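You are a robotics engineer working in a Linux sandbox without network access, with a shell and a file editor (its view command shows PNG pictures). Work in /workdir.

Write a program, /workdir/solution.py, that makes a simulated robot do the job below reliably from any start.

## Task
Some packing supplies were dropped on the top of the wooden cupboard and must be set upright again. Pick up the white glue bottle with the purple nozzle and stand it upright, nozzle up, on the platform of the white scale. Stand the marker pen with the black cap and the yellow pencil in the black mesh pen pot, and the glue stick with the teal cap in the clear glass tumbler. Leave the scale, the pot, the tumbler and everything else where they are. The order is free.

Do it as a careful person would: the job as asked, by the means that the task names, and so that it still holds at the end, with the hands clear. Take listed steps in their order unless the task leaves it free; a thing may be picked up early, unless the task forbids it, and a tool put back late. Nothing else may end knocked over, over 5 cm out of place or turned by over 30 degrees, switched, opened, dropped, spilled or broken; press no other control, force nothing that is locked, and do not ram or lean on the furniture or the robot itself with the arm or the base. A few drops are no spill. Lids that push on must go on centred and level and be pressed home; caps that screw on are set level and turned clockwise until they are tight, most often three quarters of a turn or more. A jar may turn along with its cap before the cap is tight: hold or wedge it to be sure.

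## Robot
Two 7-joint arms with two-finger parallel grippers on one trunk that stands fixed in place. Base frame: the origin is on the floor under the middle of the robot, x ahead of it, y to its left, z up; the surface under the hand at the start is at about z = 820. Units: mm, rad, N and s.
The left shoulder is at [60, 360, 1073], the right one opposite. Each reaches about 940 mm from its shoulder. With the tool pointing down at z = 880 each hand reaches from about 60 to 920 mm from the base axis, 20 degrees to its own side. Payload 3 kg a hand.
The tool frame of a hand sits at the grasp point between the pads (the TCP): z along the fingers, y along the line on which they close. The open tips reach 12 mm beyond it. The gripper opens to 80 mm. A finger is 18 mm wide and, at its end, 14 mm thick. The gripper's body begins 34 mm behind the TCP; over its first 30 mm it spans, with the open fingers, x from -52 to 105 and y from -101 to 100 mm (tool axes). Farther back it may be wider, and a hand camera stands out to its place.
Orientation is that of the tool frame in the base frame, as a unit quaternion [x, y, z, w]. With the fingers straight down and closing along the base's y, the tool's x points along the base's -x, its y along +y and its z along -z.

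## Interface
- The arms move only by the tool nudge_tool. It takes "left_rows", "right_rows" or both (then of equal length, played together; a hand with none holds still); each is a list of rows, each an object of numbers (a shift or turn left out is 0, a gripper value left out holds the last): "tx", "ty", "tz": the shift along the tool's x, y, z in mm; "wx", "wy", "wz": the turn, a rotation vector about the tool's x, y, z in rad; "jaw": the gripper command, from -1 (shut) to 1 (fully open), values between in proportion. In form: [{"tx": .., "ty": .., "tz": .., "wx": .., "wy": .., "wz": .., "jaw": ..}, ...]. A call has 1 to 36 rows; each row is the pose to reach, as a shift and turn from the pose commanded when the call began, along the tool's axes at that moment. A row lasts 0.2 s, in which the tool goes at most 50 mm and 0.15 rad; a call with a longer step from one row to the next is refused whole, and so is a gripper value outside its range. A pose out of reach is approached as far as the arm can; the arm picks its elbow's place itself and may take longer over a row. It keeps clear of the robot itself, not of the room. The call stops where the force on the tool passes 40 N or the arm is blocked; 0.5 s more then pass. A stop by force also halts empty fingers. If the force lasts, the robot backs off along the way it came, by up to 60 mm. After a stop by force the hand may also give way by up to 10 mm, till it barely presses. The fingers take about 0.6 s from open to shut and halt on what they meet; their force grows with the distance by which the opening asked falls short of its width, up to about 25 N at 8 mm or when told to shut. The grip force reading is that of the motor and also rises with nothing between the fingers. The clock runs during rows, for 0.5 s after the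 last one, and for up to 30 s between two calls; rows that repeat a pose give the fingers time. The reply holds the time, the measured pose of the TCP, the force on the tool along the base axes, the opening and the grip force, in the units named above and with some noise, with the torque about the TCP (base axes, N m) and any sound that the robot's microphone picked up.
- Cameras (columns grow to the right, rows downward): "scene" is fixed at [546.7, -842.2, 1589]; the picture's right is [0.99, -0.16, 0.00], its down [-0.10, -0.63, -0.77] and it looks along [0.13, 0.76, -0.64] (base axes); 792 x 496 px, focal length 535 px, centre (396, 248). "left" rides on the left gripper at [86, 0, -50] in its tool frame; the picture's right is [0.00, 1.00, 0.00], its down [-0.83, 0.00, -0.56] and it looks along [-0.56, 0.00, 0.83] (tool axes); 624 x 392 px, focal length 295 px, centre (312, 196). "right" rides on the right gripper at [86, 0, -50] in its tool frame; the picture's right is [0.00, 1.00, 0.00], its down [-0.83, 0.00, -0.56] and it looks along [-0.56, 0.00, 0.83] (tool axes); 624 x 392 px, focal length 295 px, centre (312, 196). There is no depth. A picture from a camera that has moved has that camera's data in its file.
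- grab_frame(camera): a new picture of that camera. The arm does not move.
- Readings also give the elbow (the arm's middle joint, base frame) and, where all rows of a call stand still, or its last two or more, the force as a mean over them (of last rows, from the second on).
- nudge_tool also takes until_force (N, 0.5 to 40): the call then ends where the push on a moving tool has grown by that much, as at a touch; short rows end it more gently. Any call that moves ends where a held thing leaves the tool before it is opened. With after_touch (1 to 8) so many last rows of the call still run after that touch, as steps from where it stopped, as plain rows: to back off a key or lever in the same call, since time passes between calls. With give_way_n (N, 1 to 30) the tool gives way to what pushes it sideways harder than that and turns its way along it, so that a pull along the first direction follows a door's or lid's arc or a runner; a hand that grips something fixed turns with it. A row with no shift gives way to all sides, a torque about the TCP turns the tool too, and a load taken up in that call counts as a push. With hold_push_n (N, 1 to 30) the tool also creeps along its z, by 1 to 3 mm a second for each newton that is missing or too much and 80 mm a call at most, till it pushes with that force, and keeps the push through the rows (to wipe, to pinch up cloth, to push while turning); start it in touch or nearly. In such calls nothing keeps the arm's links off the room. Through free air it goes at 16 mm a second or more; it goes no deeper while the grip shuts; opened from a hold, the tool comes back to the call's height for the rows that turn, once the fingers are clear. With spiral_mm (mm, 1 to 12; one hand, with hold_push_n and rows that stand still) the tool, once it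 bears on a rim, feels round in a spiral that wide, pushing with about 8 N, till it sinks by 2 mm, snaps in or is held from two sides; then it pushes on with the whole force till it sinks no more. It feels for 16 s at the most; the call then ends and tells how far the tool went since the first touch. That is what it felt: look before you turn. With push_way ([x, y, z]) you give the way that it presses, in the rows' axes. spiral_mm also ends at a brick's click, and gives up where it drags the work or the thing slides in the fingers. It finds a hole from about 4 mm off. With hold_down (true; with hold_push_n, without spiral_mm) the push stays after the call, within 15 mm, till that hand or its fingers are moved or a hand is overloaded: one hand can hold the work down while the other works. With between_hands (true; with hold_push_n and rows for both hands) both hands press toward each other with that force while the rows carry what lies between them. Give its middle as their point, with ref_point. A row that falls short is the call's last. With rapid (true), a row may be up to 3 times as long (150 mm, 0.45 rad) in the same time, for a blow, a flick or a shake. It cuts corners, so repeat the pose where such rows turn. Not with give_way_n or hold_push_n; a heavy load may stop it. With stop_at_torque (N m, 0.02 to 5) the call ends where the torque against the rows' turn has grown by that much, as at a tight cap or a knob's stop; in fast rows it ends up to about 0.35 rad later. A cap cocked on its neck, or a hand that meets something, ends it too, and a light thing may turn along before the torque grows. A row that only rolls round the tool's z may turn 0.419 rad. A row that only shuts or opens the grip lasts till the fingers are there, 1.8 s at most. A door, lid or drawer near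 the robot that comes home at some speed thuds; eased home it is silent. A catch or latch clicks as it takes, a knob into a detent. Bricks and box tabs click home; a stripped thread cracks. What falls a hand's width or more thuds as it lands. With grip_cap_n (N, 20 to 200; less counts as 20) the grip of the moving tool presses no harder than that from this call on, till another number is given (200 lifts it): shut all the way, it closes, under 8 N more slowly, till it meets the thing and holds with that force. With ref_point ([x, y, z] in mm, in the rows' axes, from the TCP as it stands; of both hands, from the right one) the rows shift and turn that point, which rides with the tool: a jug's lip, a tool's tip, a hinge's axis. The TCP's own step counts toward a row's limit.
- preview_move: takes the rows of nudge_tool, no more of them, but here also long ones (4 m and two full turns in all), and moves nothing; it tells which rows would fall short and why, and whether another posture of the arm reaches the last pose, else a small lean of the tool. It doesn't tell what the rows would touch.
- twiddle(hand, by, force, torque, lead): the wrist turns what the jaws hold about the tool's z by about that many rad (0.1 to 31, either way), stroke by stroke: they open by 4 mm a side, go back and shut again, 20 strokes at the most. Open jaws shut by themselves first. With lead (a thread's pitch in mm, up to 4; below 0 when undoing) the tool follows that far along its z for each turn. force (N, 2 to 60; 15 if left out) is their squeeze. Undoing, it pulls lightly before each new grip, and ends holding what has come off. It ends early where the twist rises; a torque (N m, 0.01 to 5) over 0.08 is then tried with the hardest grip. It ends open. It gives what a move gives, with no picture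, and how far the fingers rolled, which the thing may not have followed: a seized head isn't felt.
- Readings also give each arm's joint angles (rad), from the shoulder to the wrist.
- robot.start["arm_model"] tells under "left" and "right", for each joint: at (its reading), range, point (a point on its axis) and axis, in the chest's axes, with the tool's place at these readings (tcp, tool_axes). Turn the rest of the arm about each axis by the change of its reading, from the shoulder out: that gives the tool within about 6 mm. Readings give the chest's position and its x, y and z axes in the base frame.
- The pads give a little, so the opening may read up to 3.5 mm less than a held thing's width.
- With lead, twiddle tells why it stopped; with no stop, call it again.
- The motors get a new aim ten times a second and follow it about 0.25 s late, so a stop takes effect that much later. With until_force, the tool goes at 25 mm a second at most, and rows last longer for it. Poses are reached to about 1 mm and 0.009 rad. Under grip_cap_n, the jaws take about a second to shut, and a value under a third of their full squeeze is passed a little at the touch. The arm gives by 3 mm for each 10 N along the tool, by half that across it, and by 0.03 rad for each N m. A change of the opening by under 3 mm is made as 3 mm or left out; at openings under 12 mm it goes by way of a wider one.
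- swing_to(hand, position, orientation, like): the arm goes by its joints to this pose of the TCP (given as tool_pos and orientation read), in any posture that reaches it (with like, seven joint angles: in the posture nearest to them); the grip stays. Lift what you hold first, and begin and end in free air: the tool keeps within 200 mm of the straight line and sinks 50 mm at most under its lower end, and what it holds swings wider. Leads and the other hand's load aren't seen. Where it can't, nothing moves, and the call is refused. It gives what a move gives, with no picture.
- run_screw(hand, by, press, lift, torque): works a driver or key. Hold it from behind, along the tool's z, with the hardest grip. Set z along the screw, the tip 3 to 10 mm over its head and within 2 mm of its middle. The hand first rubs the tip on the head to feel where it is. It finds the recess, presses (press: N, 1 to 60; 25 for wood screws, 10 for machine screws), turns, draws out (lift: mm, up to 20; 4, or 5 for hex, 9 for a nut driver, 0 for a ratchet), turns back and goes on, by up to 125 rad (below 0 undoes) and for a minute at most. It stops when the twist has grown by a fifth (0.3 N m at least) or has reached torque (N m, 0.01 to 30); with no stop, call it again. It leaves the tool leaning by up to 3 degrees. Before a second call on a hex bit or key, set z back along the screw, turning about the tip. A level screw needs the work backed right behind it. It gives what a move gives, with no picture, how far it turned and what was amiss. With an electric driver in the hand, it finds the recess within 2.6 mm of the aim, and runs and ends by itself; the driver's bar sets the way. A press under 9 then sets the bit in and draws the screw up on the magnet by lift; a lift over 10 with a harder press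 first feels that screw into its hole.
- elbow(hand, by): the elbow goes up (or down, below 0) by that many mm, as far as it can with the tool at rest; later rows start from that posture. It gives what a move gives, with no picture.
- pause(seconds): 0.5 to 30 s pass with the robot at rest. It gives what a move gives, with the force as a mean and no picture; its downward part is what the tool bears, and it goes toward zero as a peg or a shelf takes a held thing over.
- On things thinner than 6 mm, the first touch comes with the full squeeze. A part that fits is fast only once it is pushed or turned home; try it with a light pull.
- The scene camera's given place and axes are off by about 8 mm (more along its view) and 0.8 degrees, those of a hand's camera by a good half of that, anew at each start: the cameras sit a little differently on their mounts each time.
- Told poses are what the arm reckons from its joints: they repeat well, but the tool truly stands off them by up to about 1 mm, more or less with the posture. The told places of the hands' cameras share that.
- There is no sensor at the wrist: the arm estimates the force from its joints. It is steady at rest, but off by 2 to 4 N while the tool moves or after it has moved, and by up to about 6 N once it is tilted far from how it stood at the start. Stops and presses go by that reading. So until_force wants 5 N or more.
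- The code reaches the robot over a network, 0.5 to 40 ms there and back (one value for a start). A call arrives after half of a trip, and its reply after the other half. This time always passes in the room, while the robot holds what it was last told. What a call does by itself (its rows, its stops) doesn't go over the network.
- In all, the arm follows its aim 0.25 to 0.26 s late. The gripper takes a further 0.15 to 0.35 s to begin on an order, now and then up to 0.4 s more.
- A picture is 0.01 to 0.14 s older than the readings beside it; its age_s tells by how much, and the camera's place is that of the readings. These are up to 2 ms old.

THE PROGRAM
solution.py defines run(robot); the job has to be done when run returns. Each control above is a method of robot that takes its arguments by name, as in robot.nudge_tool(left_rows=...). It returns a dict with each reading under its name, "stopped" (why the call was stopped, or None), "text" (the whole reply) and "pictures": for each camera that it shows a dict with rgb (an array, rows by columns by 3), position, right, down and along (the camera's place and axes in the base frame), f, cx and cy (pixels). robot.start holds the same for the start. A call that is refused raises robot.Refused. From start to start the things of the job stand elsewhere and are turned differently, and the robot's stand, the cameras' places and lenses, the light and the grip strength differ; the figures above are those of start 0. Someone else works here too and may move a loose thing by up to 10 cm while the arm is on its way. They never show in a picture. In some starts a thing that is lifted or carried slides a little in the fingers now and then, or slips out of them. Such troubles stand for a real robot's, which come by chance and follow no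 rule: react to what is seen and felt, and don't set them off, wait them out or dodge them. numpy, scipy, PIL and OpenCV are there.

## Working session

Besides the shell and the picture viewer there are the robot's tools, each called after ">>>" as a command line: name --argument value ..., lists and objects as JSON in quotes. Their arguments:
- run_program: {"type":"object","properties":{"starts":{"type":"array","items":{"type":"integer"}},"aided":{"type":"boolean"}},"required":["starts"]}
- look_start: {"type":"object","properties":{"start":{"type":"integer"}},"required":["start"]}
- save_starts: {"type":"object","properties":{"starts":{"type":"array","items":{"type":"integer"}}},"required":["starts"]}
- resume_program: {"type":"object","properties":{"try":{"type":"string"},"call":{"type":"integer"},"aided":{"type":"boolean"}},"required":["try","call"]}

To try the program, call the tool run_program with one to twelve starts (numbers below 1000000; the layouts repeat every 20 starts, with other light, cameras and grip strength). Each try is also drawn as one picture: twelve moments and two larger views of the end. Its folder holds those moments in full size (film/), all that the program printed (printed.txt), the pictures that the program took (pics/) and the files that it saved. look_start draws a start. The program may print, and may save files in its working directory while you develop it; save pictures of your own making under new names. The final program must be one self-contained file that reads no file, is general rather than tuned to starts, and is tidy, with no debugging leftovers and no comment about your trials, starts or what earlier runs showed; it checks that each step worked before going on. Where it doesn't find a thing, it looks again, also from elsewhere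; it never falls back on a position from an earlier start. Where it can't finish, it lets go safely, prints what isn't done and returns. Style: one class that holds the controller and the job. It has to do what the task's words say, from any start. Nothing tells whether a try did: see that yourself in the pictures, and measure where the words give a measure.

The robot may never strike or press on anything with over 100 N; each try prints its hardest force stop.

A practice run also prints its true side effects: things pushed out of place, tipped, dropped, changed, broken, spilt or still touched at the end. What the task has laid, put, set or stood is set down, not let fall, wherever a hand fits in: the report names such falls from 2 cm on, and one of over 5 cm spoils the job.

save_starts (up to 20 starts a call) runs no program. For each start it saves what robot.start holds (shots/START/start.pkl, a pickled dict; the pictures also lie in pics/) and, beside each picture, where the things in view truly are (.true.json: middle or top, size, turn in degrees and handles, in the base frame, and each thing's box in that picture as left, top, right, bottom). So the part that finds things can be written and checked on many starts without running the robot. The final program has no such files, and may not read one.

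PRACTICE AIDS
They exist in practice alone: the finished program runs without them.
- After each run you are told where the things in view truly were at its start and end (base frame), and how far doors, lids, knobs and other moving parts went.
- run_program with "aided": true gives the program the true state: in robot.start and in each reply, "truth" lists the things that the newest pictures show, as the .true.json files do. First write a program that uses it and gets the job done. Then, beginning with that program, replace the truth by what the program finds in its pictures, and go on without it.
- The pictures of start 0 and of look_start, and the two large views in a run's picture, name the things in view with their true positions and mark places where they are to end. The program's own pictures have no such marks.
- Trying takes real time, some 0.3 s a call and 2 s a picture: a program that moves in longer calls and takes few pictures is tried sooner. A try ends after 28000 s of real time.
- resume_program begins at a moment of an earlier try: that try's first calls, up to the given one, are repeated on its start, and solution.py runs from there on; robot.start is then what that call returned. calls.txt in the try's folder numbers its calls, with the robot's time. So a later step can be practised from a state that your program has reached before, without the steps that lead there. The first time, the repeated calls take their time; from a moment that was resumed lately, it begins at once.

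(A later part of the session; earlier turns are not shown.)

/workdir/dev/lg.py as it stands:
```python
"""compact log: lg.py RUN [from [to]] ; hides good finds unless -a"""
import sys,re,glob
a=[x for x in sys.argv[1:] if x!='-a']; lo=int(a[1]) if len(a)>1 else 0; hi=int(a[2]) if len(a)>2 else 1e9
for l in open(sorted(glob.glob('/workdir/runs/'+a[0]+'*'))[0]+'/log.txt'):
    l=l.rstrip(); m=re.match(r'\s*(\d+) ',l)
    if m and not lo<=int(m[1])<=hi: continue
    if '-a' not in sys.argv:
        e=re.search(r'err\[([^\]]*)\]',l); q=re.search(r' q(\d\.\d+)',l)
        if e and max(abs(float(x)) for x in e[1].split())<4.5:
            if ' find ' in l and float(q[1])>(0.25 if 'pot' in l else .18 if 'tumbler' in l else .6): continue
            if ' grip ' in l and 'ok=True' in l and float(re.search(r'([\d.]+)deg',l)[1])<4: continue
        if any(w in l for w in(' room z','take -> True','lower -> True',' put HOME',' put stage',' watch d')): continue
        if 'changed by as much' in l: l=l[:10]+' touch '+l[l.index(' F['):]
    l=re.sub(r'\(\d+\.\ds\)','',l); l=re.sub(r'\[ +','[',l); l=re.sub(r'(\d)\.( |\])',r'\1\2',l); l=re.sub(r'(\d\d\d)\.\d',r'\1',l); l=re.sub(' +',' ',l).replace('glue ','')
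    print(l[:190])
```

>>> run_program --starts '[120,123,125,126,128,129,131,132,134,135,136,139]' --aided true

```text
start 120: the program ran to its end; ended at 785 s after 434 calls; force stops 0; side effects: none; picture: runs/017_start120/film.png
truly, at the start (base frame, mm): craft glue bottle middle [706.0, -343.0, 841.0], turned 11.0 degrees; kitchen scale pan top [714.0, 250.0, 838.0], turned -90.0 degrees; glue stick middle [795.0, 545.0, 868.0], turned 78.0 degrees; tumbler middle [779.0, -358.0, 866.0], turned -104.0 degrees; pencil middle [717.0, -10.0, 824.0], turned 0.0 degrees; pen pot middle [852.0, -245.0, 869.0], turned 160.0 degrees; marker pen middle [780.0, 466.0, 829.0], turned 178.0 degrees; kitchen scale tare button middle [610.0, 195.0, 839.0], slid to -0.0 (shut 0.0, open 2.0); dispatch card middle [626.0, -140.0, 821.0], turned -85.0 degrees; kitchen scale middle [696.0, 250.0, 829.0], turned -90.0 degrees; dispatch card middle [616.0, 20.0, 821.0], turned -90.0 degrees; ink pad middle [826.0, -70.0, 828.0], turned -90.0 degrees; rubber stamp middle [776.0, 50.0, 859.0], turned -90.0 degrees
truly, at the end (base frame, mm): craft glue bottle middle [714.0, 249.0, 925.0], turned -49.0 degrees; kitchen scale pan top [714.0, 250.0, 838.0], turned -90.0 degrees; glue stick middle [781.0, -355.0, 880.0], turned -47.0 degrees; tumbler middle [780.0, -355.0, 866.0], turned -109.0 degrees; pencil middle [860.0, -260.0, 895.0], turned 146.0 degrees; pen pot middle [852.0, -245.0, 869.0], turned 160.0 degrees; marker pen middle [867.0, -249.0, 890.0], turned -13.0 degrees; ball of twine middle [719.0, -524.0, 855.0], turned 0.0 degrees; desk fan vanes middle [801.0, 720.0, 1085.0], turned to 0.0 degrees (shut 0.0, open 180.0); lid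 middle [876.0, -510.0, 1030.0], turned 0.0 degrees; kitchen scale tare button middle [610.0, 195.0, 839.0], slid to -0.0 (shut 0.0, open 2.0)
truly, parts that move: kitchen scale tare button slides from 0 (shut) to 2 (open) mm: -0 at the start, -0 to -0 on the way, -0 at the end; desk fan vanes turns from 0 (shut) to 180 (open) degrees: 0 at the start, 0 to 0 on the way, 0 at the end; desk fan speed dial turns from 0 (shut) to 120 (open) degrees: 0 at the start, 0 to 0 on the way, 0 at the end; top packing cupboard drawer slides from 0 (shut) to 348 (open) mm: 0 at the start, 0 to 0 on the way, 0 at the end; right packing cupboard door turns from 0 (shut) to 108 (open) degrees: 0 at the start, 0 to 0 on the way, 0 at the end
Trouble with the glue stick: the glue stick slipped out of the fingers.
Trouble with the glue stick: the glue stick slipped out of the fingers.
Trouble with the glue stick: the left hand did not get there: stopped in row 5 (left hand): the force on the tool changed by as much as was asked; the commanded pose now lies on the row's line, as far along as the tool got.
Trouble with the glue stick: the left hand did not get there: stopped in row 5 (left hand): the force on the tool changed by as much as was asked; the commanded pose now lies on the row's line, as far along as the tool got.
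Trouble with the marker: the marker slipped out of the fingers.

start 123: the program ran to its end; ended at 517 s after 296 calls; force stops 0; side effects: none; picture: runs/017_start123/film.png
truly, at the start (base frame, mm): craft glue bottle middle [818.0, -259.0, 841.0], turned 2.0 degrees; kitchen scale pan top [814.0, 350.0, 838.0], turned -90.0 degrees; glue stick middle [902.0, 507.0, 868.0], turned -60.0 degrees; tumbler middle [960.0, -265.0, 866.0], turned -60.0 degrees; pencil middle [817.0, 90.0, 824.0], turned 0.0 degrees; pen pot middle [862.0, -153.0, 869.0], turned 86.0 degrees; marker pen middle [700.0, 511.0, 829.0], turned 27.0 degrees; kitchen scale tare button middle [710.0, 295.0, 839.0], slid to -0.0 (shut 0.0, open 2.0); kitchen scale middle [796.0, 350.0, 829.0], turned -90.0 degrees; dispatch card middle [726.0, -40.0, 821.0], turned -85.0 degrees; dispatch card middle [716.0, 120.0, 821.0], turned -90.0 degrees
truly, at the end (base frame, mm): craft glue bottle middle [814.0, 350.0, 925.0], turned -32.0 degrees; glue stick middle [959.0, -264.0, 880.0], turned -110.0 degrees; tumbler middle [960.0, -265.0, 866.0], turned -60.0 degrees; pencil middle [860.0, -136.0, 895.0], turned -104.0 degrees; pen pot middle [862.0, -153.0, 869.0], turned 86.0 degrees; marker pen middle [873.0, -140.0, 890.0], turned 59.0 degrees; kitchen scale tare button middle [710.0, 295.0, 839.0], slid to -0.0 (shut 0.0, open 2.0)
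truly, parts that move: kitchen scale tare button slides from 0 (shut) to 2 (open) mm: -0 at the start, -0 to -0 on the way, -0 at the end; desk fan vanes turns from 0 (shut) to 180 (open) degrees: 0 at the start, 0 to 0 on the way, 0 at the end; desk fan speed dial turns from 0 (shut) to 120 (open) degrees: 0 at the start, 0 to 0 on the way, 0 at the end; top packing cupboard drawer slides from 0 (shut) to 348 (open) mm: 0 at the start, 0 to 0 on the way, 0 at the end; right packing cupboard door turns from 0 (shut) to 108 (open) degrees: 0 at the start, 0 to 0 on the way, 0 at the end

start 125: the program ran to its end; ended at 492 s after 275 calls; force stops 0; side effects: none; picture: runs/017_start125/film.png
truly, at the start (base frame, mm): craft glue bottle middle [770.0, -398.0, 841.0], turned -4.0 degrees; kitchen scale pan top [764.0, 200.0, 838.0], turned -90.0 degrees; glue stick middle [926.0, 257.0, 868.0], turned -37.0 degrees; tumbler middle [950.0, -390.0, 866.0], turned 65.0 degrees; pencil middle [767.0, -60.0, 824.0], turned 0.0 degrees; pen pot middle [836.0, -346.0, 869.0], turned -118.0 degrees; marker pen middle [641.0, 553.0, 829.0], turned -145.0 degrees; kitchen scale tare button middle [660.0, 145.0, 839.0], slid to -0.0 (shut 0.0, open 2.0); kitchen scale middle [746.0, 200.0, 829.0], turned -90.0 degrees; dispatch card middle [676.0, -190.0, 821.0], turned -85.0 degrees; dispatch card middle [666.0, -30.0, 821.0], turned -90.0 degrees
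truly, at the end (base frame, mm): craft glue bottle middle [764.0, 201.0, 925.0], turned -13.0 degrees; kitchen scale pan top [764.0, 200.0, 838.0], turned -90.0 degrees; glue stick middle [948.0, -391.0, 880.0], turned -158.0 degrees; tumbler middle [950.0, -390.0, 866.0], turned 65.0 degrees; pencil middle [910.0, -293.0, 895.0], turned -128.0 degrees; pen pot middle [905.0, -310.0, 869.0], turned -118.0 degrees; marker pen middle [920.0, -301.0, 890.0], turned 41.0 degrees; desk fan vanes middle [851.0, 670.0, 1085.0], turned to 0.0 degrees (shut 0.0, open 180.0); ball of twine middle [769.0, -574.0, 855.0], turned 0.0 degrees
truly, parts that move: kitchen scale tare button slides from 0 (shut) to 2 (open) mm: -0 at the start, -0 to -0 on the way, -0 at the end; desk fan vanes turns from 0 (shut) to 180 (open) degrees: 0 at the start, 0 to 0 on the way, 0 at the end; desk fan speed dial turns from 0 (shut) to 120 (open) degrees: 0 at the start, 0 to 0 on the way, 0 at the end; left packing cupboard door turns from 0 (shut) to 108 (open) degrees: 0 at the start, 0 to 0 on the way, 0 at the end; top packing cupboard drawer slides from 0 (shut) to 348 (open) mm: 0 at the start, 0 to 0 on the way, 0 at the end

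start 126: the program ran to its end; ended at 700 s after 399 calls; force stops 0; side effects: none; picture: runs/017_start126/film.png
truly, at the start (base frame, mm): craft glue bottle middle [705.0, -348.0, 841.0], turned 8.0 degrees; kitchen scale pan top [714.0, 250.0, 838.0], turned -90.0 degrees; glue stick middle [617.0, 594.0, 868.0], turned 161.0 degrees; tumbler middle [928.0, -392.0, 866.0], turned 132.0 degrees; pencil middle [717.0, -10.0, 824.0], turned 0.0 degrees; pen pot middle [797.0, -382.0, 869.0], turned -75.0 degrees; marker pen middle [762.0, 425.0, 829.0], turned 109.0 degrees; dispatch card middle [626.0, -140.0, 821.0], turned -85.0 degrees; kitchen scale tare button middle [610.0, 195.0, 839.0], slid to -0.0 (shut 0.0, open 2.0); kitchen scale middle [696.0, 250.0, 829.0], turned -90.0 degrees; dispatch card middle [616.0, 20.0, 821.0], turned -90.0 degrees
truly, at the end (base frame, mm): craft glue bottle middle [715.0, 253.0, 925.0], turned -75.0 degrees; kitchen scale pan top [714.0, 250.0, 838.0], turned -90.0 degrees; glue stick middle [930.0, -394.0, 880.0], turned 68.0 degrees; tumbler middle [928.0, -392.0, 866.0], turned 132.0 degrees; pencil middle [817.0, -383.0, 897.0], turned 136.0 degrees; pen pot middle [797.0, -382.0, 869.0], turned -75.0 degrees; marker pen middle [799.0, -389.0, 886.0], turned -35.0 degrees; ball of twine middle [719.0, -524.0, 855.0], turned 0.0 degrees; desk fan vanes middle [801.0, 720.0, 1085.0], turned to 0.0 degrees (shut 0.0, open 180.0); lid middle [876.0, -510.0, 1030.0], turned 0.0 degrees; kitchen scale tare button middle [610.0, 195.0, 839.0], slid to -0.0 (shut 0.0, open 2.0)
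truly, parts that move: kitchen scale tare button slides from 0 (shut) to 2 (open) mm: -0 at the start, -0 to -0 on the way, -0 at the end; desk fan vanes turns from 0 (shut) to 180 (open) degrees: 0 at the start, 0 to 0 on the way, 0 at the end; desk fan speed dial turns from 0 (shut) to 120 (open) degrees: 0 at the start, 0 to 0 on the way, 0 at the end; top packing cupboard drawer slides from 0 (shut) to 348 (open) mm: 0 at the start, 0 to 0 on the way, 0 at the end
Trouble with the glue stick: the glue stick slipped out of the fingers.
Trouble with the glue bottle: the glue bottle slipped out of the fingers.
Trouble with the marker: the marker slipped out of the fingers.
Trouble with the pencil: the pencil slipped out of the fingers.

start 128: the program ran to its end; ended at 468 s after 263 calls; force stops 0; side effects: none; picture: runs/017_start128/film.png
truly, at the start (base frame, mm): craft glue bottle middle [746.0, -308.0, 841.0], turned -25.0 degrees; kitchen scale pan top [714.0, 300.0, 838.0], turned -90.0 degrees; glue stick middle [773.0, 466.0, 868.0], turned -89.0 degrees; tumbler middle [678.0, -276.0, 866.0], turned -40.0 degrees; pencil middle [717.0, 40.0, 824.0], turned 0.0 degrees; pen pot middle [840.0, -228.0, 869.0], turned 123.0 degrees; marker pen middle [624.0, 460.0, 829.0], turned 7.0 degrees; kitchen scale tare button middle [610.0, 245.0, 839.0], slid to -0.0 (shut 0.0, open 2.0); kitchen scale middle [696.0, 300.0, 829.0], turned -90.0 degrees; dispatch card middle [626.0, -90.0, 821.0], turned -85.0 degrees; dispatch card middle [616.0, 70.0, 821.0], turned -90.0 degrees
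truly, at the end (base frame, mm): craft glue bottle middle [716.0, 301.0, 925.0], turned -22.0 degrees; kitchen scale pan top [714.0, 300.0, 838.0], turned -90.0 degrees; glue stick middle [676.0, -275.0, 880.0], turned -164.0 degrees; tumbler middle [678.0, -276.0, 866.0], turned -41.0 degrees; pencil middle [836.0, -209.0, 897.0], turned -117.0 degrees; pen pot middle [840.0, -228.0, 869.0], turned 123.0 degrees; marker pen middle [849.0, -214.0, 890.0], turned 63.0 degrees; ball of twine middle [719.0, -474.0, 855.0], turned 0.0 degrees; lid middle [876.0, -460.0, 1030.0], turned 0.0 degrees; kitchen scale tare button middle [610.0, 245.0, 839.0], slid to -0.0 (shut 0.0, open 2.0); kitchen scale middle [696.0, 300.0, 829.0], turned -90.0 degrees; desk fan vanes middle [801.0, 770.0, 1085.0], turned to 0.0 degrees (shut 0.0, open 180.0)
truly, parts that move: kitchen scale tare button slides from 0 (shut) to 2 (open) mm: -0 at the start, -0 to -0 on the way, -0 at the end; desk fan vanes turns from 0 (shut) to 180 (open) degrees: 0 at the start, 0 to 0 on the way, 0 at the end; desk fan speed dial turns from 0 (shut) to 120 (open) degrees: 0 at the start, 0 to 0 on the way, 0 at the end; top packing cupboard drawer slides from 0 (shut) to 348 (open) mm: 0 at the start, 0 to 0 on the way, 0 at the end

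start 129: the program ran to its end; ended at 451 s after 247 calls; force stops 0; side effects: none; picture: runs/017_start129/film.png
truly, at the start (base frame, mm): craft glue bottle middle [768.0, -307.0, 841.0], turned 3.0 degrees; kitchen scale pan top [764.0, 300.0, 838.0], turned -90.0 degrees; glue stick middle [897.0, 593.0, 868.0], turned 71.0 degrees; tumbler middle [961.0, -271.0, 866.0], turned 74.0 degrees; pencil middle [767.0, 40.0, 824.0], turned 0.0 degrees; pen pot middle [765.0, -164.0, 869.0], turned 89.0 degrees; marker pen middle [805.0, 470.0, 829.0], turned -176.0 degrees; kitchen scale tare button middle [660.0, 245.0, 839.0], slid to -0.0 (shut 0.0, open 2.0); dispatch card middle [676.0, -90.0, 821.0], turned -85.0 degrees; kitchen scale middle [746.0, 300.0, 829.0], turned -90.0 degrees; dispatch card middle [666.0, 70.0, 821.0], turned -90.0 degrees
truly, at the end (base frame, mm): craft glue bottle middle [763.0, 299.0, 925.0], turned -23.0 degrees; kitchen scale pan top [764.0, 300.0, 838.0], turned -90.0 degrees; glue stick middle [959.0, -272.0, 880.0], turned 24.0 degrees; tumbler middle [961.0, -271.0, 866.0], turned 74.0 degrees; pencil middle [758.0, -178.0, 895.0], turned 76.0 degrees; pen pot middle [765.0, -164.0, 869.0], turned 89.0 degrees; marker pen middle [773.0, -179.0, 890.0], turned -62.0 degrees; ball of twine middle [769.0, -474.0, 855.0], turned 0.0 degrees; kitchen scale tare button middle [660.0, 245.0, 839.0], slid to -0.0 (shut 0.0, open 2.0)
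truly, parts that move: kitchen scale tare button slides from 0 (shut) to 2 (open) mm: -0 at the start, -0 to -0 on the way, -0 at the end; desk fan vanes turns from 0 (shut) to 180 (open) degrees: 0 at the start, 0 to 0 on the way, 0 at the end; desk fan speed dial turns from 0 (shut) to 120 (open) degrees: 0 at the start, 0 to 0 on the way, 0 at the end; right packing cupboard door turns from 0 (shut) to 108 (open) degrees: 0 at the start, 0 to 0 on the way, 0 at the end; top packing cupboard drawer slides from 0 (shut) to 348 (open) mm: 0 at the start, 0 to 0 on the way, 0 at the end

start 131: the program ran to its end; ended at 499 s after 273 calls; force stops 0; side effects: none; picture: runs/017_start131/film.png
truly, at the start (base frame, mm): craft glue bottle middle [720.0, -292.0, 895.0], turned 5.0 degrees; kitchen scale pan top [714.0, 350.0, 838.0], turned -90.0 degrees; glue stick middle [793.0, 493.0, 868.0], turned -103.0 degrees; tumbler middle [714.0, -218.0, 866.0], turned 130.0 degrees; pencil middle [717.0, 90.0, 824.0], turned 0.0 degrees; pen pot middle [838.0, -226.0, 869.0], turned -107.0 degrees; marker pen middle [549.0, 442.0, 829.0], turned -90.0 degrees; kitchen scale tare button middle [610.0, 295.0, 839.0], slid to -0.0 (shut 0.0, open 2.0); dispatch card middle [616.0, 120.0, 821.0], turned -90.0 degrees; kitchen scale middle [696.0, 350.0, 829.0], turned -90.0 degrees; rubber stamp middle [776.0, 150.0, 859.0], turned -90.0 degrees; dispatch card middle [626.0, -40.0, 821.0], turned -85.0 degrees; lid middle [876.0, -410.0, 1030.0], turned 0.0 degrees
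truly, at the end (base frame, mm): craft glue bottle middle [714.0, 351.0, 925.0], turned -16.0 degrees; kitchen scale pan top [714.0, 350.0, 838.0], turned -90.0 degrees; glue stick middle [714.0, -218.0, 880.0], turned -173.0 degrees; tumbler middle [714.0, -218.0, 866.0], turned 130.0 degrees; pencil middle [839.0, -206.0, 897.0], turned -132.0 degrees; pen pot middle [838.0, -226.0, 869.0], turned -107.0 degrees; marker pen middle [851.0, -216.0, 890.0], turned 43.0 degrees; kitchen scale tare button middle [610.0, 295.0, 839.0], slid to -0.0 (shut 0.0, open 2.0); ball of twine middle [719.0, -424.0, 855.0], turned 0.0 degrees; kitchen scale middle [696.0, 350.0, 829.0], turned -90.0 degrees; lid middle [876.0, -410.0, 1030.0], turned 0.0 degrees
truly, parts that move: kitchen scale tare button slides from 0 (shut) to 2 (open) mm: -0 at the start, -0 to -0 on the way, -0 at the end; desk fan vanes turns from 0 (shut) to 180 (open) degrees: 0 at the start, 0 to 0 on the way, 0 at the end; desk fan speed dial turns from 0 (shut) to 120 (open) degrees: 0 at the start, 0 to 0 on the way, 0 at the end; top packing cupboard drawer slides from 0 (shut) to 348 (open) mm: 0 at the start, 0 to 0 on the way, 0 at the end
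Trouble with the pencil: the pencil slipped out of the fingers.

start 132: the program ran to its end; ended at 442 s after 246 calls; force stops 0; side effects: none; picture: runs/017_start132/film.png
truly, at the start (base frame, mm): craft glue bottle middle [734.0, -424.0, 906.0], turned -9.0 degrees; kitchen scale pan top [714.0, 250.0, 838.0], turned -90.0 degrees; glue stick middle [666.0, 460.0, 868.0], turned -99.0 degrees; tumbler middle [727.0, -361.0, 866.0], turned 134.0 degrees; pencil middle [717.0, -10.0, 824.0], turned 0.0 degrees; pen pot middle [865.0, -187.0, 869.0], turned 76.0 degrees; marker pen middle [562.0, 471.0, 829.0], turned -105.0 degrees; kitchen scale tare button middle [610.0, 195.0, 839.0], slid to -0.0 (shut 0.0, open 2.0); dispatch card middle [626.0, -140.0, 821.0], turned -85.0 degrees; kitchen scale middle [696.0, 250.0, 829.0], turned -90.0 degrees
truly, at the end (base frame, mm): craft glue bottle middle [714.0, 252.0, 925.0], turned 0.0 degrees; kitchen scale pan top [714.0, 250.0, 838.0], turned -90.0 degrees; glue stick middle [727.0, -361.0, 880.0], turned -174.0 degrees; tumbler middle [727.0, -360.0, 866.0], turned 133.0 degrees; pencil middle [865.0, -170.0, 895.0], turned -120.0 degrees; pen pot middle [865.0, -187.0, 869.0], turned 76.0 degrees; marker pen middle [878.0, -175.0, 890.0], turned 55.0 degrees; ball of twine middle [719.0, -524.0, 855.0], turned 0.0 degrees; desk fan vanes middle [801.0, 720.0, 1085.0], turned to 0.0 degrees (shut 0.0, open 180.0); lid middle [876.0, -510.0, 1030.0], turned 0.0 degrees; kitchen scale tare button middle [610.0, 195.0, 839.0], slid to -0.0 (shut 0.0, open 2.0)
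truly, parts that move: kitchen scale tare button slides from 0 (shut) to 2 (open) mm: -0 at the start, -0 to -0 on the way, -0 at the end; desk fan vanes turns from 0 (shut) to 180 (open) degrees: 0 at the start, 0 to 0 on the way, 0 at the end; desk fan speed dial turns from 0 (shut) to 120 (open) degrees: 0 at the start, 0 to 0 on the way, 0 at the end

start 134: the program ran to its end; ended at 631 s after 348 calls; force stops 0; side effects: none; picture: runs/017_start134/film.png
truly, at the start (base frame, mm): craft glue bottle middle [718.0, -359.0, 841.0], turned 2.0 degrees; kitchen scale pan top [714.0, 250.0, 838.0], turned -90.0 degrees; glue stick middle [966.0, 374.0, 868.0], turned 57.0 degrees; tumbler middle [789.0, -321.0, 866.0], turned -15.0 degrees; pencil middle [717.0, -10.0, 824.0], turned 0.0 degrees; pen pot middle [820.0, -192.0, 869.0], turned 64.0 degrees; marker pen middle [620.0, 507.0, 829.0], turned 142.0 degrees; dispatch card middle [626.0, -140.0, 821.0], turned -85.0 degrees; kitchen scale tare button middle [610.0, 195.0, 839.0], slid to -0.0 (shut 0.0, open 2.0); dispatch card middle [616.0, 20.0, 821.0], turned -90.0 degrees; kitchen scale middle [696.0, 250.0, 829.0], turned -90.0 degrees; ink pad middle [826.0, -70.0, 828.0], turned -90.0 degrees
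truly, at the end (base frame, mm): craft glue bottle middle [713.0, 247.0, 925.0], turned -74.0 degrees; kitchen scale pan top [714.0, 250.0, 838.0], turned -90.0 degrees; glue stick middle [788.0, -319.0, 880.0], turned -17.0 degrees; tumbler middle [789.0, -321.0, 866.0], turned -15.0 degrees; pencil middle [838.0, -191.0, 896.0], turned -145.0 degrees; pen pot middle [820.0, -192.0, 869.0], turned 64.0 degrees; marker pen middle [832.0, -182.0, 890.0], turned 45.0 degrees; ball of twine middle [719.0, -524.0, 855.0], turned 0.0 degrees; desk fan vanes middle [801.0, 720.0, 1085.0], turned to 0.0 degrees (shut 0.0, open 180.0); lid middle [876.0, -510.0, 1030.0], turned 0.0 degrees; kitchen scale tare button middle [610.0, 195.0, 839.0], slid to -0.0 (shut 0.0, open 2.0)
truly, parts that move: kitchen scale tare button slides from 0 (shut) to 2 (open) mm: -0 at the start, -0 to -0 on the way, -0 at the end; desk fan vanes turns from 0 (shut) to 180 (open) degrees: 0 at the start, 0 to 0 on the way, 0 at the end; desk fan speed dial turns from 0 (shut) to 120 (open) degrees: 0 at the start, 0 to 0 on the way, 0 at the end; top packing cupboard drawer slides from 0 (shut) to 348 (open) mm: 0 at the start, 0 to 0 on the way, 0 at the end

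start 135: the program ran to its end; ended at 533 s after 300 calls; force stops 0; side effects: none; picture: runs/017_start135/film.png
truly, at the start (base frame, mm): craft glue bottle middle [718.0, -459.0, 841.0], turned 2.0 degrees; kitchen scale pan top [714.0, 150.0, 838.0], turned -90.0 degrees; glue stick middle [844.0, 225.0, 868.0], turned -97.0 degrees; tumbler middle [777.0, -417.0, 866.0], turned -79.0 degrees; pencil middle [717.0, -110.0, 824.0], turned 0.0 degrees; pen pot middle [939.0, -397.0, 869.0], turned -173.0 degrees; marker pen middle [608.0, 566.0, 829.0], turned -158.0 degrees; kitchen scale tare button middle [610.0, 95.0, 839.0], slid to -0.0 (shut 0.0, open 2.0); dispatch card middle [626.0, -240.0, 821.0], turned -85.0 degrees; kitchen scale middle [696.0, 150.0, 829.0], turned -90.0 degrees; dispatch card middle [616.0, -80.0, 821.0], turned -90.0 degrees; ink pad middle [826.0, -170.0, 828.0], turned -90.0 degrees; rubber stamp middle [776.0, -50.0, 859.0], turned -90.0 degrees
truly, at the end (base frame, mm): craft glue bottle middle [718.0, 150.0, 925.0], turned -27.0 degrees; kitchen scale pan top [714.0, 150.0, 838.0], turned -90.0 degrees; glue stick middle [778.0, -415.0, 880.0], turned 162.0 degrees; tumbler middle [777.0, -417.0, 866.0], turned -79.0 degrees; pencil middle [946.0, -414.0, 895.0], turned 140.0 degrees; pen pot middle [940.0, -397.0, 869.0], turned -173.0 degrees; marker pen middle [954.0, -403.0, 890.0], turned -25.0 degrees; desk fan vanes middle [801.0, 620.0, 1085.0], turned to 0.0 degrees (shut 0.0, open 180.0); ball of twine middle [719.0, -624.0, 855.0], turned 0.0 degrees; lid middle [876.0, -610.0, 1030.0], turned 0.0 degrees; dispatch card middle [626.0, -240.0, 820.0], turned -85.0 degrees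; desk fan speed dial middle [773.0, 613.0, 867.0], turned to 0.0 degrees (shut 0.0, open 120.0)
truly, parts that move: kitchen scale tare button slides from 0 (shut) to 2 (open) mm: -0 at the start, -0 to -0 on the way, -0 at the end; desk fan vanes turns from 0 (shut) to 180 (open) degrees: 0 at the start, 0 to 0 on the way, 0 at the end; desk fan speed dial turns from 0 (shut) to 120 (open) degrees: 0 at the start, 0 to 0 on the way, 0 at the end; right packing cupboard door turns from 0 (shut) to 108 (open) degrees: 0 at the start, 0 to 0 on the way, 0 at the end; left packing cupboard door turns from 0 (shut) to 108 (open) degrees: 0 at the start, 0 to 0 on the way, 0 at the end; top packing cupboard drawer slides from 0 (shut) to 348 (open) mm: 0 at the start, 0 to 0 on the way, 0 at the end

start 136: the program ran to its end; ended at 542 s after 307 calls; force stops 0; side effects: none; picture: runs/017_start136/film.png
truly, at the start (base frame, mm): craft glue bottle middle [718.0, -559.0, 841.0], turned 2.0 degrees; kitchen scale pan top [714.0, 50.0, 838.0], turned -90.0 degrees; glue stick middle [965.0, 288.0, 868.0], turned -107.0 degrees; tumbler middle [627.0, -542.0, 866.0], turned 91.0 degrees; pencil middle [717.0, -210.0, 824.0], turned 0.0 degrees; pen pot middle [780.0, -475.0, 869.0], turned 73.0 degrees; marker pen middle [642.0, 348.0, 829.0], turned 65.0 degrees; dispatch card middle [626.0, -340.0, 821.0], turned -85.0 degrees; desk fan vanes middle [801.0, 520.0, 1085.0], turned to 0.0 degrees (shut 0.0, open 180.0); kitchen scale middle [696.0, 50.0, 829.0], turned -90.0 degrees; kitchen scale tare button middle [610.0, -5.0, 839.0], slid to -0.0 (shut 0.0, open 2.0); dispatch card middle [616.0, -180.0, 821.0], turned -90.0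 degrees
truly, at the end (base frame, mm): craft glue bottle middle [715.0, 48.0, 925.0], turned -116.0 degrees; kitchen scale pan top [714.0, 50.0, 838.0], turned -90.0 degrees; glue stick middle [627.0, -541.0, 880.0], turned 118.0 degrees; tumbler middle [627.0, -542.0, 866.0], turned 91.0 degrees; pencil middle [795.0, -467.0, 895.0], turned -129.0 degrees; pen pot middle [780.0, -475.0, 869.0], turned 74.0 degrees; marker pen middle [787.0, -460.0, 890.0], turned 66.0 degrees; desk fan vanes middle [801.0, 520.0, 1085.0], turned to 0.0 degrees (shut 0.0, open 180.0); dispatch card middle [626.0, -340.0, 821.0], turned -85.0 degrees; desk fan speed dial middle [773.0, 513.0, 867.0], turned to 0.0 degrees (shut 0.0, open 120.0); desk fan middle [841.0, 531.0, 1019.0], turned -75.0 degrees
truly, parts that move: desk fan vanes turns from 0 (shut) to 180 (open) degrees: 0 at the start, 0 to 0 on the way, 0 at the end; kitchen scale tare button slides from 0 (shut) to 2 (open) mm: -0 at the start, -0 to -0 on the way, -0 at the end; desk fan speed dial turns from 0 (shut) to 120 (open) degrees: 0 at the start, 0 to 0 on the way, 0 at the end; top packing cupboard drawer slides from 0 (shut) to 348 (open) mm: 0 at the start, 0 to 0 on the way, 0 at the end; right packing cupboard door turns from 0 (shut) to 108 (open) degrees: 0 at the start, 0 to 0 on the way, 0 at the end

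start 139: the program ran to its end; ended at 643 s after 374 calls; force stops 0; side effects: none; picture: runs/017_start139/film.png
truly, at the start (base frame, mm): craft glue bottle middle [840.0, -356.0, 841.0], turned -17.0 degrees; kitchen scale pan top [814.0, 250.0, 838.0], turned -90.0 degrees; glue stick middle [662.0, 453.0, 868.0], turned -74.0 degrees; tumbler middle [773.0, -307.0, 866.0], turned -77.0 degrees; pencil middle [817.0, -10.0, 824.0], turned 0.0 degrees; pen pot middle [920.0, -253.0, 869.0], turned 93.0 degrees; marker pen middle [768.0, 454.0, 829.0], turned 77.0 degrees; kitchen scale tare button middle [710.0, 195.0, 839.0], slid to -0.0 (shut 0.0, open 2.0); kitchen scale middle [796.0, 250.0, 829.0], turned -90.0 degrees; dispatch card middle [716.0, 20.0, 821.0], turned -90.0 degrees
truly, at the end (base frame, mm): craft glue bottle middle [811.0, 252.0, 925.0], turned -164.0 degrees; kitchen scale pan top [814.0, 250.0, 838.0], turned -90.0 degrees; glue stick middle [774.0, -308.0, 880.0], turned -105.0 degrees; tumbler middle [773.0, -307.0, 866.0], turned -77.0 degrees; pencil middle [929.0, -270.0, 896.0], turned 154.0 degrees; pen pot middle [920.0, -253.0, 869.0], turned 93.0 degrees; marker pen middle [934.0, -260.0, 890.0], turned -24.0 degrees
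truly, parts that move: kitchen scale tare button slides from 0 (shut) to 2 (open) mm: -0 at the start, -0 to -0 on the way, -0 at the end; desk fan vanes turns from 0 (shut) to 180 (open) degrees: 0 at the start, 0 to 0 on the way, 0 at the end; desk fan speed dial turns from 0 (shut) to 120 (open) degrees: 0 at the start, 0 to 0 on the way, 0 at the end; top packing cupboard drawer slides from 0 (shut) to 348 (open) mm: 0 at the start, 0 to 0 on the way, 0 at the end
```

```bash
cd /workdir/dev; n=$(grep -n "TRUE pen pot moved" ../runs/017_start125/log.txt | head -1 | cut -d: -f1); sed -n "$((n-6)),$((n+22))p" ../runs/017_start125/log.txt | cut -c1-170; grep -h "TRUE \(pen pot\|tumbler\|kitchen scale\) moved" ../runs/01[1-7]*/log.txt | cut -c1-100
```

```text
 97  177s  grip v[29, 30] ok=True q0.58 moved[-0.3 -0.1 -0.2] 0.0deg tilt0 err[ 0.7  0.8 -1.3] tt2 w24.0 (0.3s)
 97  177s  lower -> True dz-0.4
 98  177s    TRUE glue stick moved [-1. -2.  0.] to [948.0, -392.0, 881.0] tilt 0
102  183s  find glue stick v[31, 32] q0.93 [ 948.2 -390.   880.2] t0 err[0.2 1.  0.2] tt0 (0.6s)
102  183s PLAN glue bottle c4: r s-30 phi77 w65/80 g3.2 [t16 camv c10.4] @[ 770.7 -397.3  841.2] -> HOME r s-30 phi77 w65/80 g3.2 [t77 cam^ c19.8] @[764.  202.  925.7] (6
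118  206s PLAN glue bottle c4: r s-30 phi77 w65/80 g3.2 [t16 camv c10.8] @[ 770.7 -397.3  841.2] -> HOME r s-30 phi77 w65/80 g3.2 [t77 cam^ c20.6] @[764.  202.  925.7] (8
121  220s    TRUE pen pot moved [69. 36.  0.] to [905.0, -310.0, 869.0] tilt 0
123  223s  find glue bottle v[38] q1.07 [ 770.1 -397.9  841.2] t90 err[0.1 0.1 0.2] tt90 (1.0s)
127  230s  find glue bottle v[39] q1.05 [ 770.4 -398.1  841.2] t90 err[ 0.4 -0.1  0.2] tt90 (0.7s)
131  236s    INHAND [30.6 -0.1 -2.5] w63.2 g28.2 z976.0
131  242s  take -> True w63.2 F[-1.2, 0.8, -4.7]
131  242s  put HOME r s-30 phi77 w65/80 g3.2 [t77 cam^ c9.3] @[764.  202.  925.7] (0.2s)
134  251s   watch d284 el33 side0.83 (10.2s)
137  252s  grip v[40, 41] ok=True q0.77 moved[ 0.8  1.5 -0.4] 0.6deg tilt0 err[ 0.9  1.2 -0.7] tt1 w63.2 (0.3s)
137  252s  put HOME r s-30 phi78 w65/80 g0.0 [t78 cam^ c7.2] @[764.  202.  925.7] (0.1s)
140  260s    stop[nudge_tool]  hand): the force on the tool changed by as much as was asked; the commanded pose now lies on the row's line, as far along as the tool got F
143  261s  grip v[42, 43] ok=True q0.79 moved[ 0.  -0.1 -0.1] 0.5deg tilt0 err[ 0.3  1.3 -1.6] tt0 w63.2 (0.1s)
143  261s  lower -> True dz-1.2
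148  266s  find glue bottle v[44, 45] q0.89 [764.  202.2 925.7] t0 err[0.  1.2 0.7] tt0 (1.3s)
148  266s PLAN marker c4: l s32 phi90 w17/43 g0.1 [t0 cam^ c1.9] @[641.9 554.2 828.8] -> stage l s32 phi90 w17/43 g0.1 [t0 cam^ c16.5] @[716.   20.  828.8] (6.3s)
153  280s  find marker v[46] q0.99 [642.  553.9 828.8] t90 err[ 1.   0.9 -0.2] tt0 (0.7s)
157  286s  find marker v[47] q0.98 [642.4 553.9 828.8] t90 err[ 1.4  0.9 -0.2] tt0 (0.7s)
161  291s    INHAND [-29.9   0.2   4.2] w19.2 g27.5 z965.0
161  298s  take -> True w19.2 F[1.3, 1.2, -0.1]
161  298s  put stage l s32 phi90 w17/43 g0.1 [t0 cam^ c2.4] @[716.   20.  828.8] (0.1s)
164  307s   watch d459 el18 side0.92 (10.2s)
167  308s  grip v[48, 49] ok=True q0.69 moved[-0.1  0.3  0. ] 0.1deg tilt90 err[ 1.6 -0.1 -0.5] tt0 w19.2 (0.8s)
167  308s  put stage l s32 phi90 w17/43 g0.0 [t0 cam^ c2.1] @[716.   20.  828.8] (0.1s)
170  317s    stop[nudge_tool] hand): the force on the tool changed by as much as was asked; the commanded pose now lies on the row's line, as far along as the tool got F[
241  467s    TRUE pen pot moved [ 2. 15.  0.] to [838.0, -331.0, 869.0] tilt 0
236  432s    TRUE pen pot moved [ 2. -1.  0.] to [936.0, -251.0, 869.0] tilt 0
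234  437s    TRUE tumbler moved [1. 3. 0.] to [780.0, -355.0, 866.0] tilt 0
121  220s    TRUE pen pot moved [69. 36.  0.] to [905.0, -310.0, 869.0] tilt 0
```

```bash
cd /workdir/dev; python lg.py 017_start120 40 215 -a | grep -v "watch\| put \|INHAND" | cut -c1-175
```

```text
 40 49s room z820 [538 994] [-598 896] (41s)
 40 49s find pen pot v17 q0.55 [853 -244 820] t0 err[1 0.8] tt0 
 40 49s find tumbler v17 q0.54 [780 -356 820] t0 err[1.5 1.2] tt0 
 40 49s find scale v17 q0.89 [698 252 820] t0 err[2 2] tt0 
 40 49s find stick v17 q0.77 [796 545 869] t0 err[1.2 0.5 1.1] tt0 
 40 49s find bottle v17 q0.85 [706 -342 841] t90 err[0.5 0.4 0.6] tt90 
 40 49s find marker v17 q0.81 [781 466 829] t90 err[1.7 0 0.2] tt0 
 40 49s find pencil v17 q0.83 [719 -8.8 824] t90 err[2.3 1.2 0.4] tt1 
 40 49s PLAN stick c4: l s22 phi30 w24/50 g0.0 [t30 camv c12.0] @[796 545 869] -> stage l s22 phi30 w24/50 g0.0 [t30 camv c28.5] @[708 -180 869] 
 55 93s PLAN stick c4: l s22 phi30 w24/50 g0.0 [t30 camv c4.9] @[796 545 869] -> stage l s22 phi30 w24/50 g0.0 [t30 camv c21.0] @[708 140 869] 
 57 101s route left 3 
 62 110s find stick v[22] q0.96 [796 544 869] t0 err[1.4 -0.5 1.1] tt0 
 66 116s find stick v[23] q0.94 [796 545 869] t0 err[1.3 0.1 1.1] tt0 
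 70 128s take -> True w24.0 F[-1.3, -0.9, -2.5]
 75 137s grip v[24, 25] ok=True q0.67 moved[1.3 -0 -23.4] 2.1deg tilt2 err[1.2 1.9 -0.2] tt0 w23.8 
 77 140s stop[nudge_tool] and): the held thing left the tool; the commanded pose is now the measured one F[-1.5, -0.6, -0.3] z962
 77 140s BACK OFF RuntimeError: the stick slipped out of the fingers
 86 153s find stick v[26, 27] q0.76 [658 185 850] t90 err[2.6 -0.2 0.8] tt90 
 86 153s PLAN stick c4: l s22 phi77 w24/50 g0.0 [t13 camv c1.9] @[658 185 850] -> stage l s22 phi77 w24/50 g0.0 [t77 cam^ c21.4] @[708 -180 869] 
 90 162s find stick v[28] q0.91 [658 185 850] t90 err[2.4 -0.3 0.8] tt90 
 94 168s find stick v[29] q0.91 [658 185 850] t90 err[2.1 -0.4 0.8] tt90 
 98 179s take -> True w21.6 F[-0.6, -2.0, -1.7]
 99 181s stop[swing_to] held thing left the tool; the commanded pose is now the measured one F[-2.0, -4.3, -0.2] z997
 99 181s TEXT heard: thud
 99 181s swing posture off 0.88
 99 181s BACK OFF RuntimeError: the stick slipped out of the fingers
100 181s TRUE stick moved [27 -2 0] to [743, 44.0, 833] tilt 90
105 187s find stick v[30, 31] q0.82 [745 43.6 832] t90 err[2.7 -0.4 -0.2] tt90 
105 187s PLAN stick c4: NONE 
122 214s PLAN stick c4: NONE 
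138 236s PLAN stick c4: NONE 
138 236s PLAN stick c-3: NONE 
138 236s PLAN stick c-10: l s22 phi45 w24/38 g0.0 [t45 cam^ c11.9] @[745 43.6 832] -> stage l s22 phi45 w24/50 g0.0 [t45 camv c29.5] @[708 -180 869] 
143 256s find stick v[42] q1.05 [744 43 832] t90 err[1.3 -1 -0.2] tt90 
147 262s find stick v[43] q1.07 [744 44.1 832] t90 err[1.1 0.1 -0.2] tt90 
149 264s TRUE rubber stamp moved [1 -7 0] to [777, 43.0, 859] tilt 0
149 266s stop[nudge_tool] and): the force on the tool changed by as much as was asked; the commanded pose now lies on the row's line, as far along as the tool got F[-1.2, -2.2
149 266s BACK OFF RuntimeError: the left hand did not get there: stopped in row 5 (left hand): the force on the tool changed by as much as was asked; the commanded pose
151 269s PLAN stick c4: NONE 
151 269s PLAN stick c-3: NONE 
151 269s PLAN stick c-10: l s40 phi57 w24/50 g3.0 [t33 cam^ c11.4] @[744 44.1 832] -> stage l s40 phi57 w24/50 g3.0 [t57 camv c31.0] @[708 -60 869] 
155 281s find stick v[44] q1.06 [744 44 832] t90 err[1.1 0 -0.2] tt90 
159 288s find stick v[45] q1.08 [744 44.2 832] t90 err[1.2 0.2 -0.2] tt90 
161 289s TRUE rubber stamp moved [2 -3 0] to [780, 40.0, 859] tilt 0
161 291s stop[nudge_tool] and): the force on the tool changed by as much as was asked; the commanded pose now lies on the row's line, as far along as the tool got F[-1.8, -2.7
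161 291s BACK OFF RuntimeError: the left hand did not get there: stopped in row 5 (left hand): the force on the tool changed by as much as was asked; the commanded pose
163 294s PLAN stick c4: NONE 
163 294s PLAN stick c-3: NONE 
163 294s PLAN stick c-10: l s40 phi77 w24/50 g3.0 [t13 camv c10.9] @[744 44.2 832] -> stage l s40 phi77 w24/50 g3.0 [t77 cam^ c31.1] @[668 80 869] 
167 309s find stick v[46] q0.94 [744 43.5 832] t90 err[1.3 -0.5 -0.2] tt90 
171 316s find stick v[47] q0.94 [744 43.7 832] t90 err[1.4 -0.3 -0.2] tt90 
175 327s take -> True w24.0 F[-0.6, -1.0, -1.1]
180 335s grip v[48, 49] ok=True q0.57 moved[0.7 0.5 -0.8] 2.6deg tilt2 err[0.9 1.1 -0.6] tt1 w23.8 
183 342s stop[nudge_tool] hand): the force on the tool changed by as much as was asked; the commanded pose now lies on the row's line, as far along as the tool got F[-3.1, -0.
186 344s grip v[50, 51] ok=True q0.59 moved[-0.1 0.2 0.2] 0.0deg tilt0 err[0.8 0.9 -0.6] tt3 w23.8 
186 344s lower -> True dz-0.9
187 344s TRUE stick moved [2 1 -1] to [669, 80.0, 868] tilt 0
191 349s find stick v[52, 53] q0.79 [669 80.3 869] t0 err[0.7 0.3 1.1] tt0 
191 349s PLAN stick c4: r s33 phi0 w24/50 g1.0 [t0 cam^ c2.1] @[669 80.3 869] -> HOME r s33 phi0 w24/33 g1.0 [t0 cam^ c13.7] @[780 -356 880] 
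196 362s find stick v[54] q0.94 [669 80.2 869] t0 err[0.7 0.2 1.1] tt0 
200 368s find stick v[55] q0.86 [669 79.8 869] t0 err[0.8 -0.2 1.1] tt0 
204 379s take -> True w24.7 F[0.6, 0.6, -0.8]
209 386s grip v[56, 57] ok=True q0.50 moved[0.3 -0.1 -0.3] 1.5deg tilt2 err[0.1 0.4 0.2] tt0 w24.7 
209 386s find tumbler v[56, 57] q0.50 [780 -356 820] t0 err[1.5 1.2] tt0 
212 397s stop[nudge_tool] hand): the force on the tool changed by as much as was asked; the commanded pose now lies on the row's line, as far along as the tool got F[-1.0, 0.7
215 398s grip v[58, 59] ok=True q0.47 moved[-0 -0.2 -0 ] 0.0deg tilt0 err[0.7 -0.1 -0.1] tt2 w24.7 
215 398s find tumbler v[59] q0.17 [780 -358 820] t0 err[1.5 0 ] tt0 
215 398s lower -> True dz0.3
```

```bash
cd /workdir; ls; ls dev; cmp dev/sol.py dev/bak/sol_016.py && echo same; wc -l dev/*.py | tail -40
```

```text
dev
pics
runs
shots
solution.py
start0
view
__pycache__
an.py
bak
cache_0.pkl
cache_1.pkl
cache_10.pkl
cache_11.pkl
cache_12.pkl
cache_13.pkl
cache_14.pkl
cache_15.pkl
cache_16.pkl
cache_17.pkl
cache_18.pkl
cache_19.pkl
cache_2.pkl
cache_3.pkl
cache_4.pkl
cache_5.pkl
cache_6.pkl
cache_7.pkl
cache_8.pkl
cache_9.pkl
cal.py
col.py
common.py
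data.py
debug.py
e1.py
ed.py
ends.py
fake.py
lg.py
lib.py
m2.py
mc_bottle.npy
mc_marker.npy
mc_pencil.npy
mc_stick.npy
mc_stickU.npy
meas.py
mk.sh
none_R19.pkl
none_R3.pkl
o1.txt
o2.txt
oldsol.py
p1_vision.py
p1b_scene.py
p2_plan.py
p3_job.py
route_R1.pkl
route_R10.pkl
rv.py
sol.py
stub.py
t1.py
t10.py
t11.py
t12.py
t13.py
t14.py
t15.py
t16.py
t17.py
t18.py
t19.py
t2.py
t20.py
t21.py
t3.py
t4.py
t5.py
t6.py
t7.py
t8.py
t9.py
vis.py
world_0.pkl
world_1.pkl
world_10.pkl
world_11.pkl
world_12.pkl
world_13.pkl
world_14.pkl
world_15.pkl
world_16.pkl
world_17.pkl
world_18.pkl
world_19.pkl
world_2.pkl
world_3.pkl
world_4.pkl
world_5.pkl
world_6.pkl
world_7.pkl
world_8.pkl
world_9.pkl
same
   104 dev/debug.py
   231 dev/e1.py
     4 dev/ed.py
    11 dev/ends.py
   125 dev/fake.py
    15 dev/lg.py
    92 dev/lib.py
    14 dev/m2.py
    29 dev/meas.py
  1697 dev/oldsol.py
   625 dev/p1_vision.py
   213 dev/p1b_scene.py
   476 dev/p2_plan.py
   512 dev/p3_job.py
    40 dev/rv.py
  1826 dev/sol.py
     2 dev/stub.py
    13 dev/t1.py
    12 dev/t10.py
    13 dev/t11.py
     8 dev/t12.py
    10 dev/t13.py
    17 dev/t14.py
    12 dev/t15.py
    18 dev/t16.py
    18 dev/t17.py
    16 dev/t18.py
    18 dev/t19.py
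    25 dev/t2.py
    24 dev/t20.py
    21 dev/t21.py
    45 dev/t3.py
     9 dev/t4.py
    14 dev/t5.py
     9 dev/t6.py
    16 dev/t7.py
    20 dev/t8.py
    19 dev/t9.py
   122 dev/vis.py
  6662 total
```

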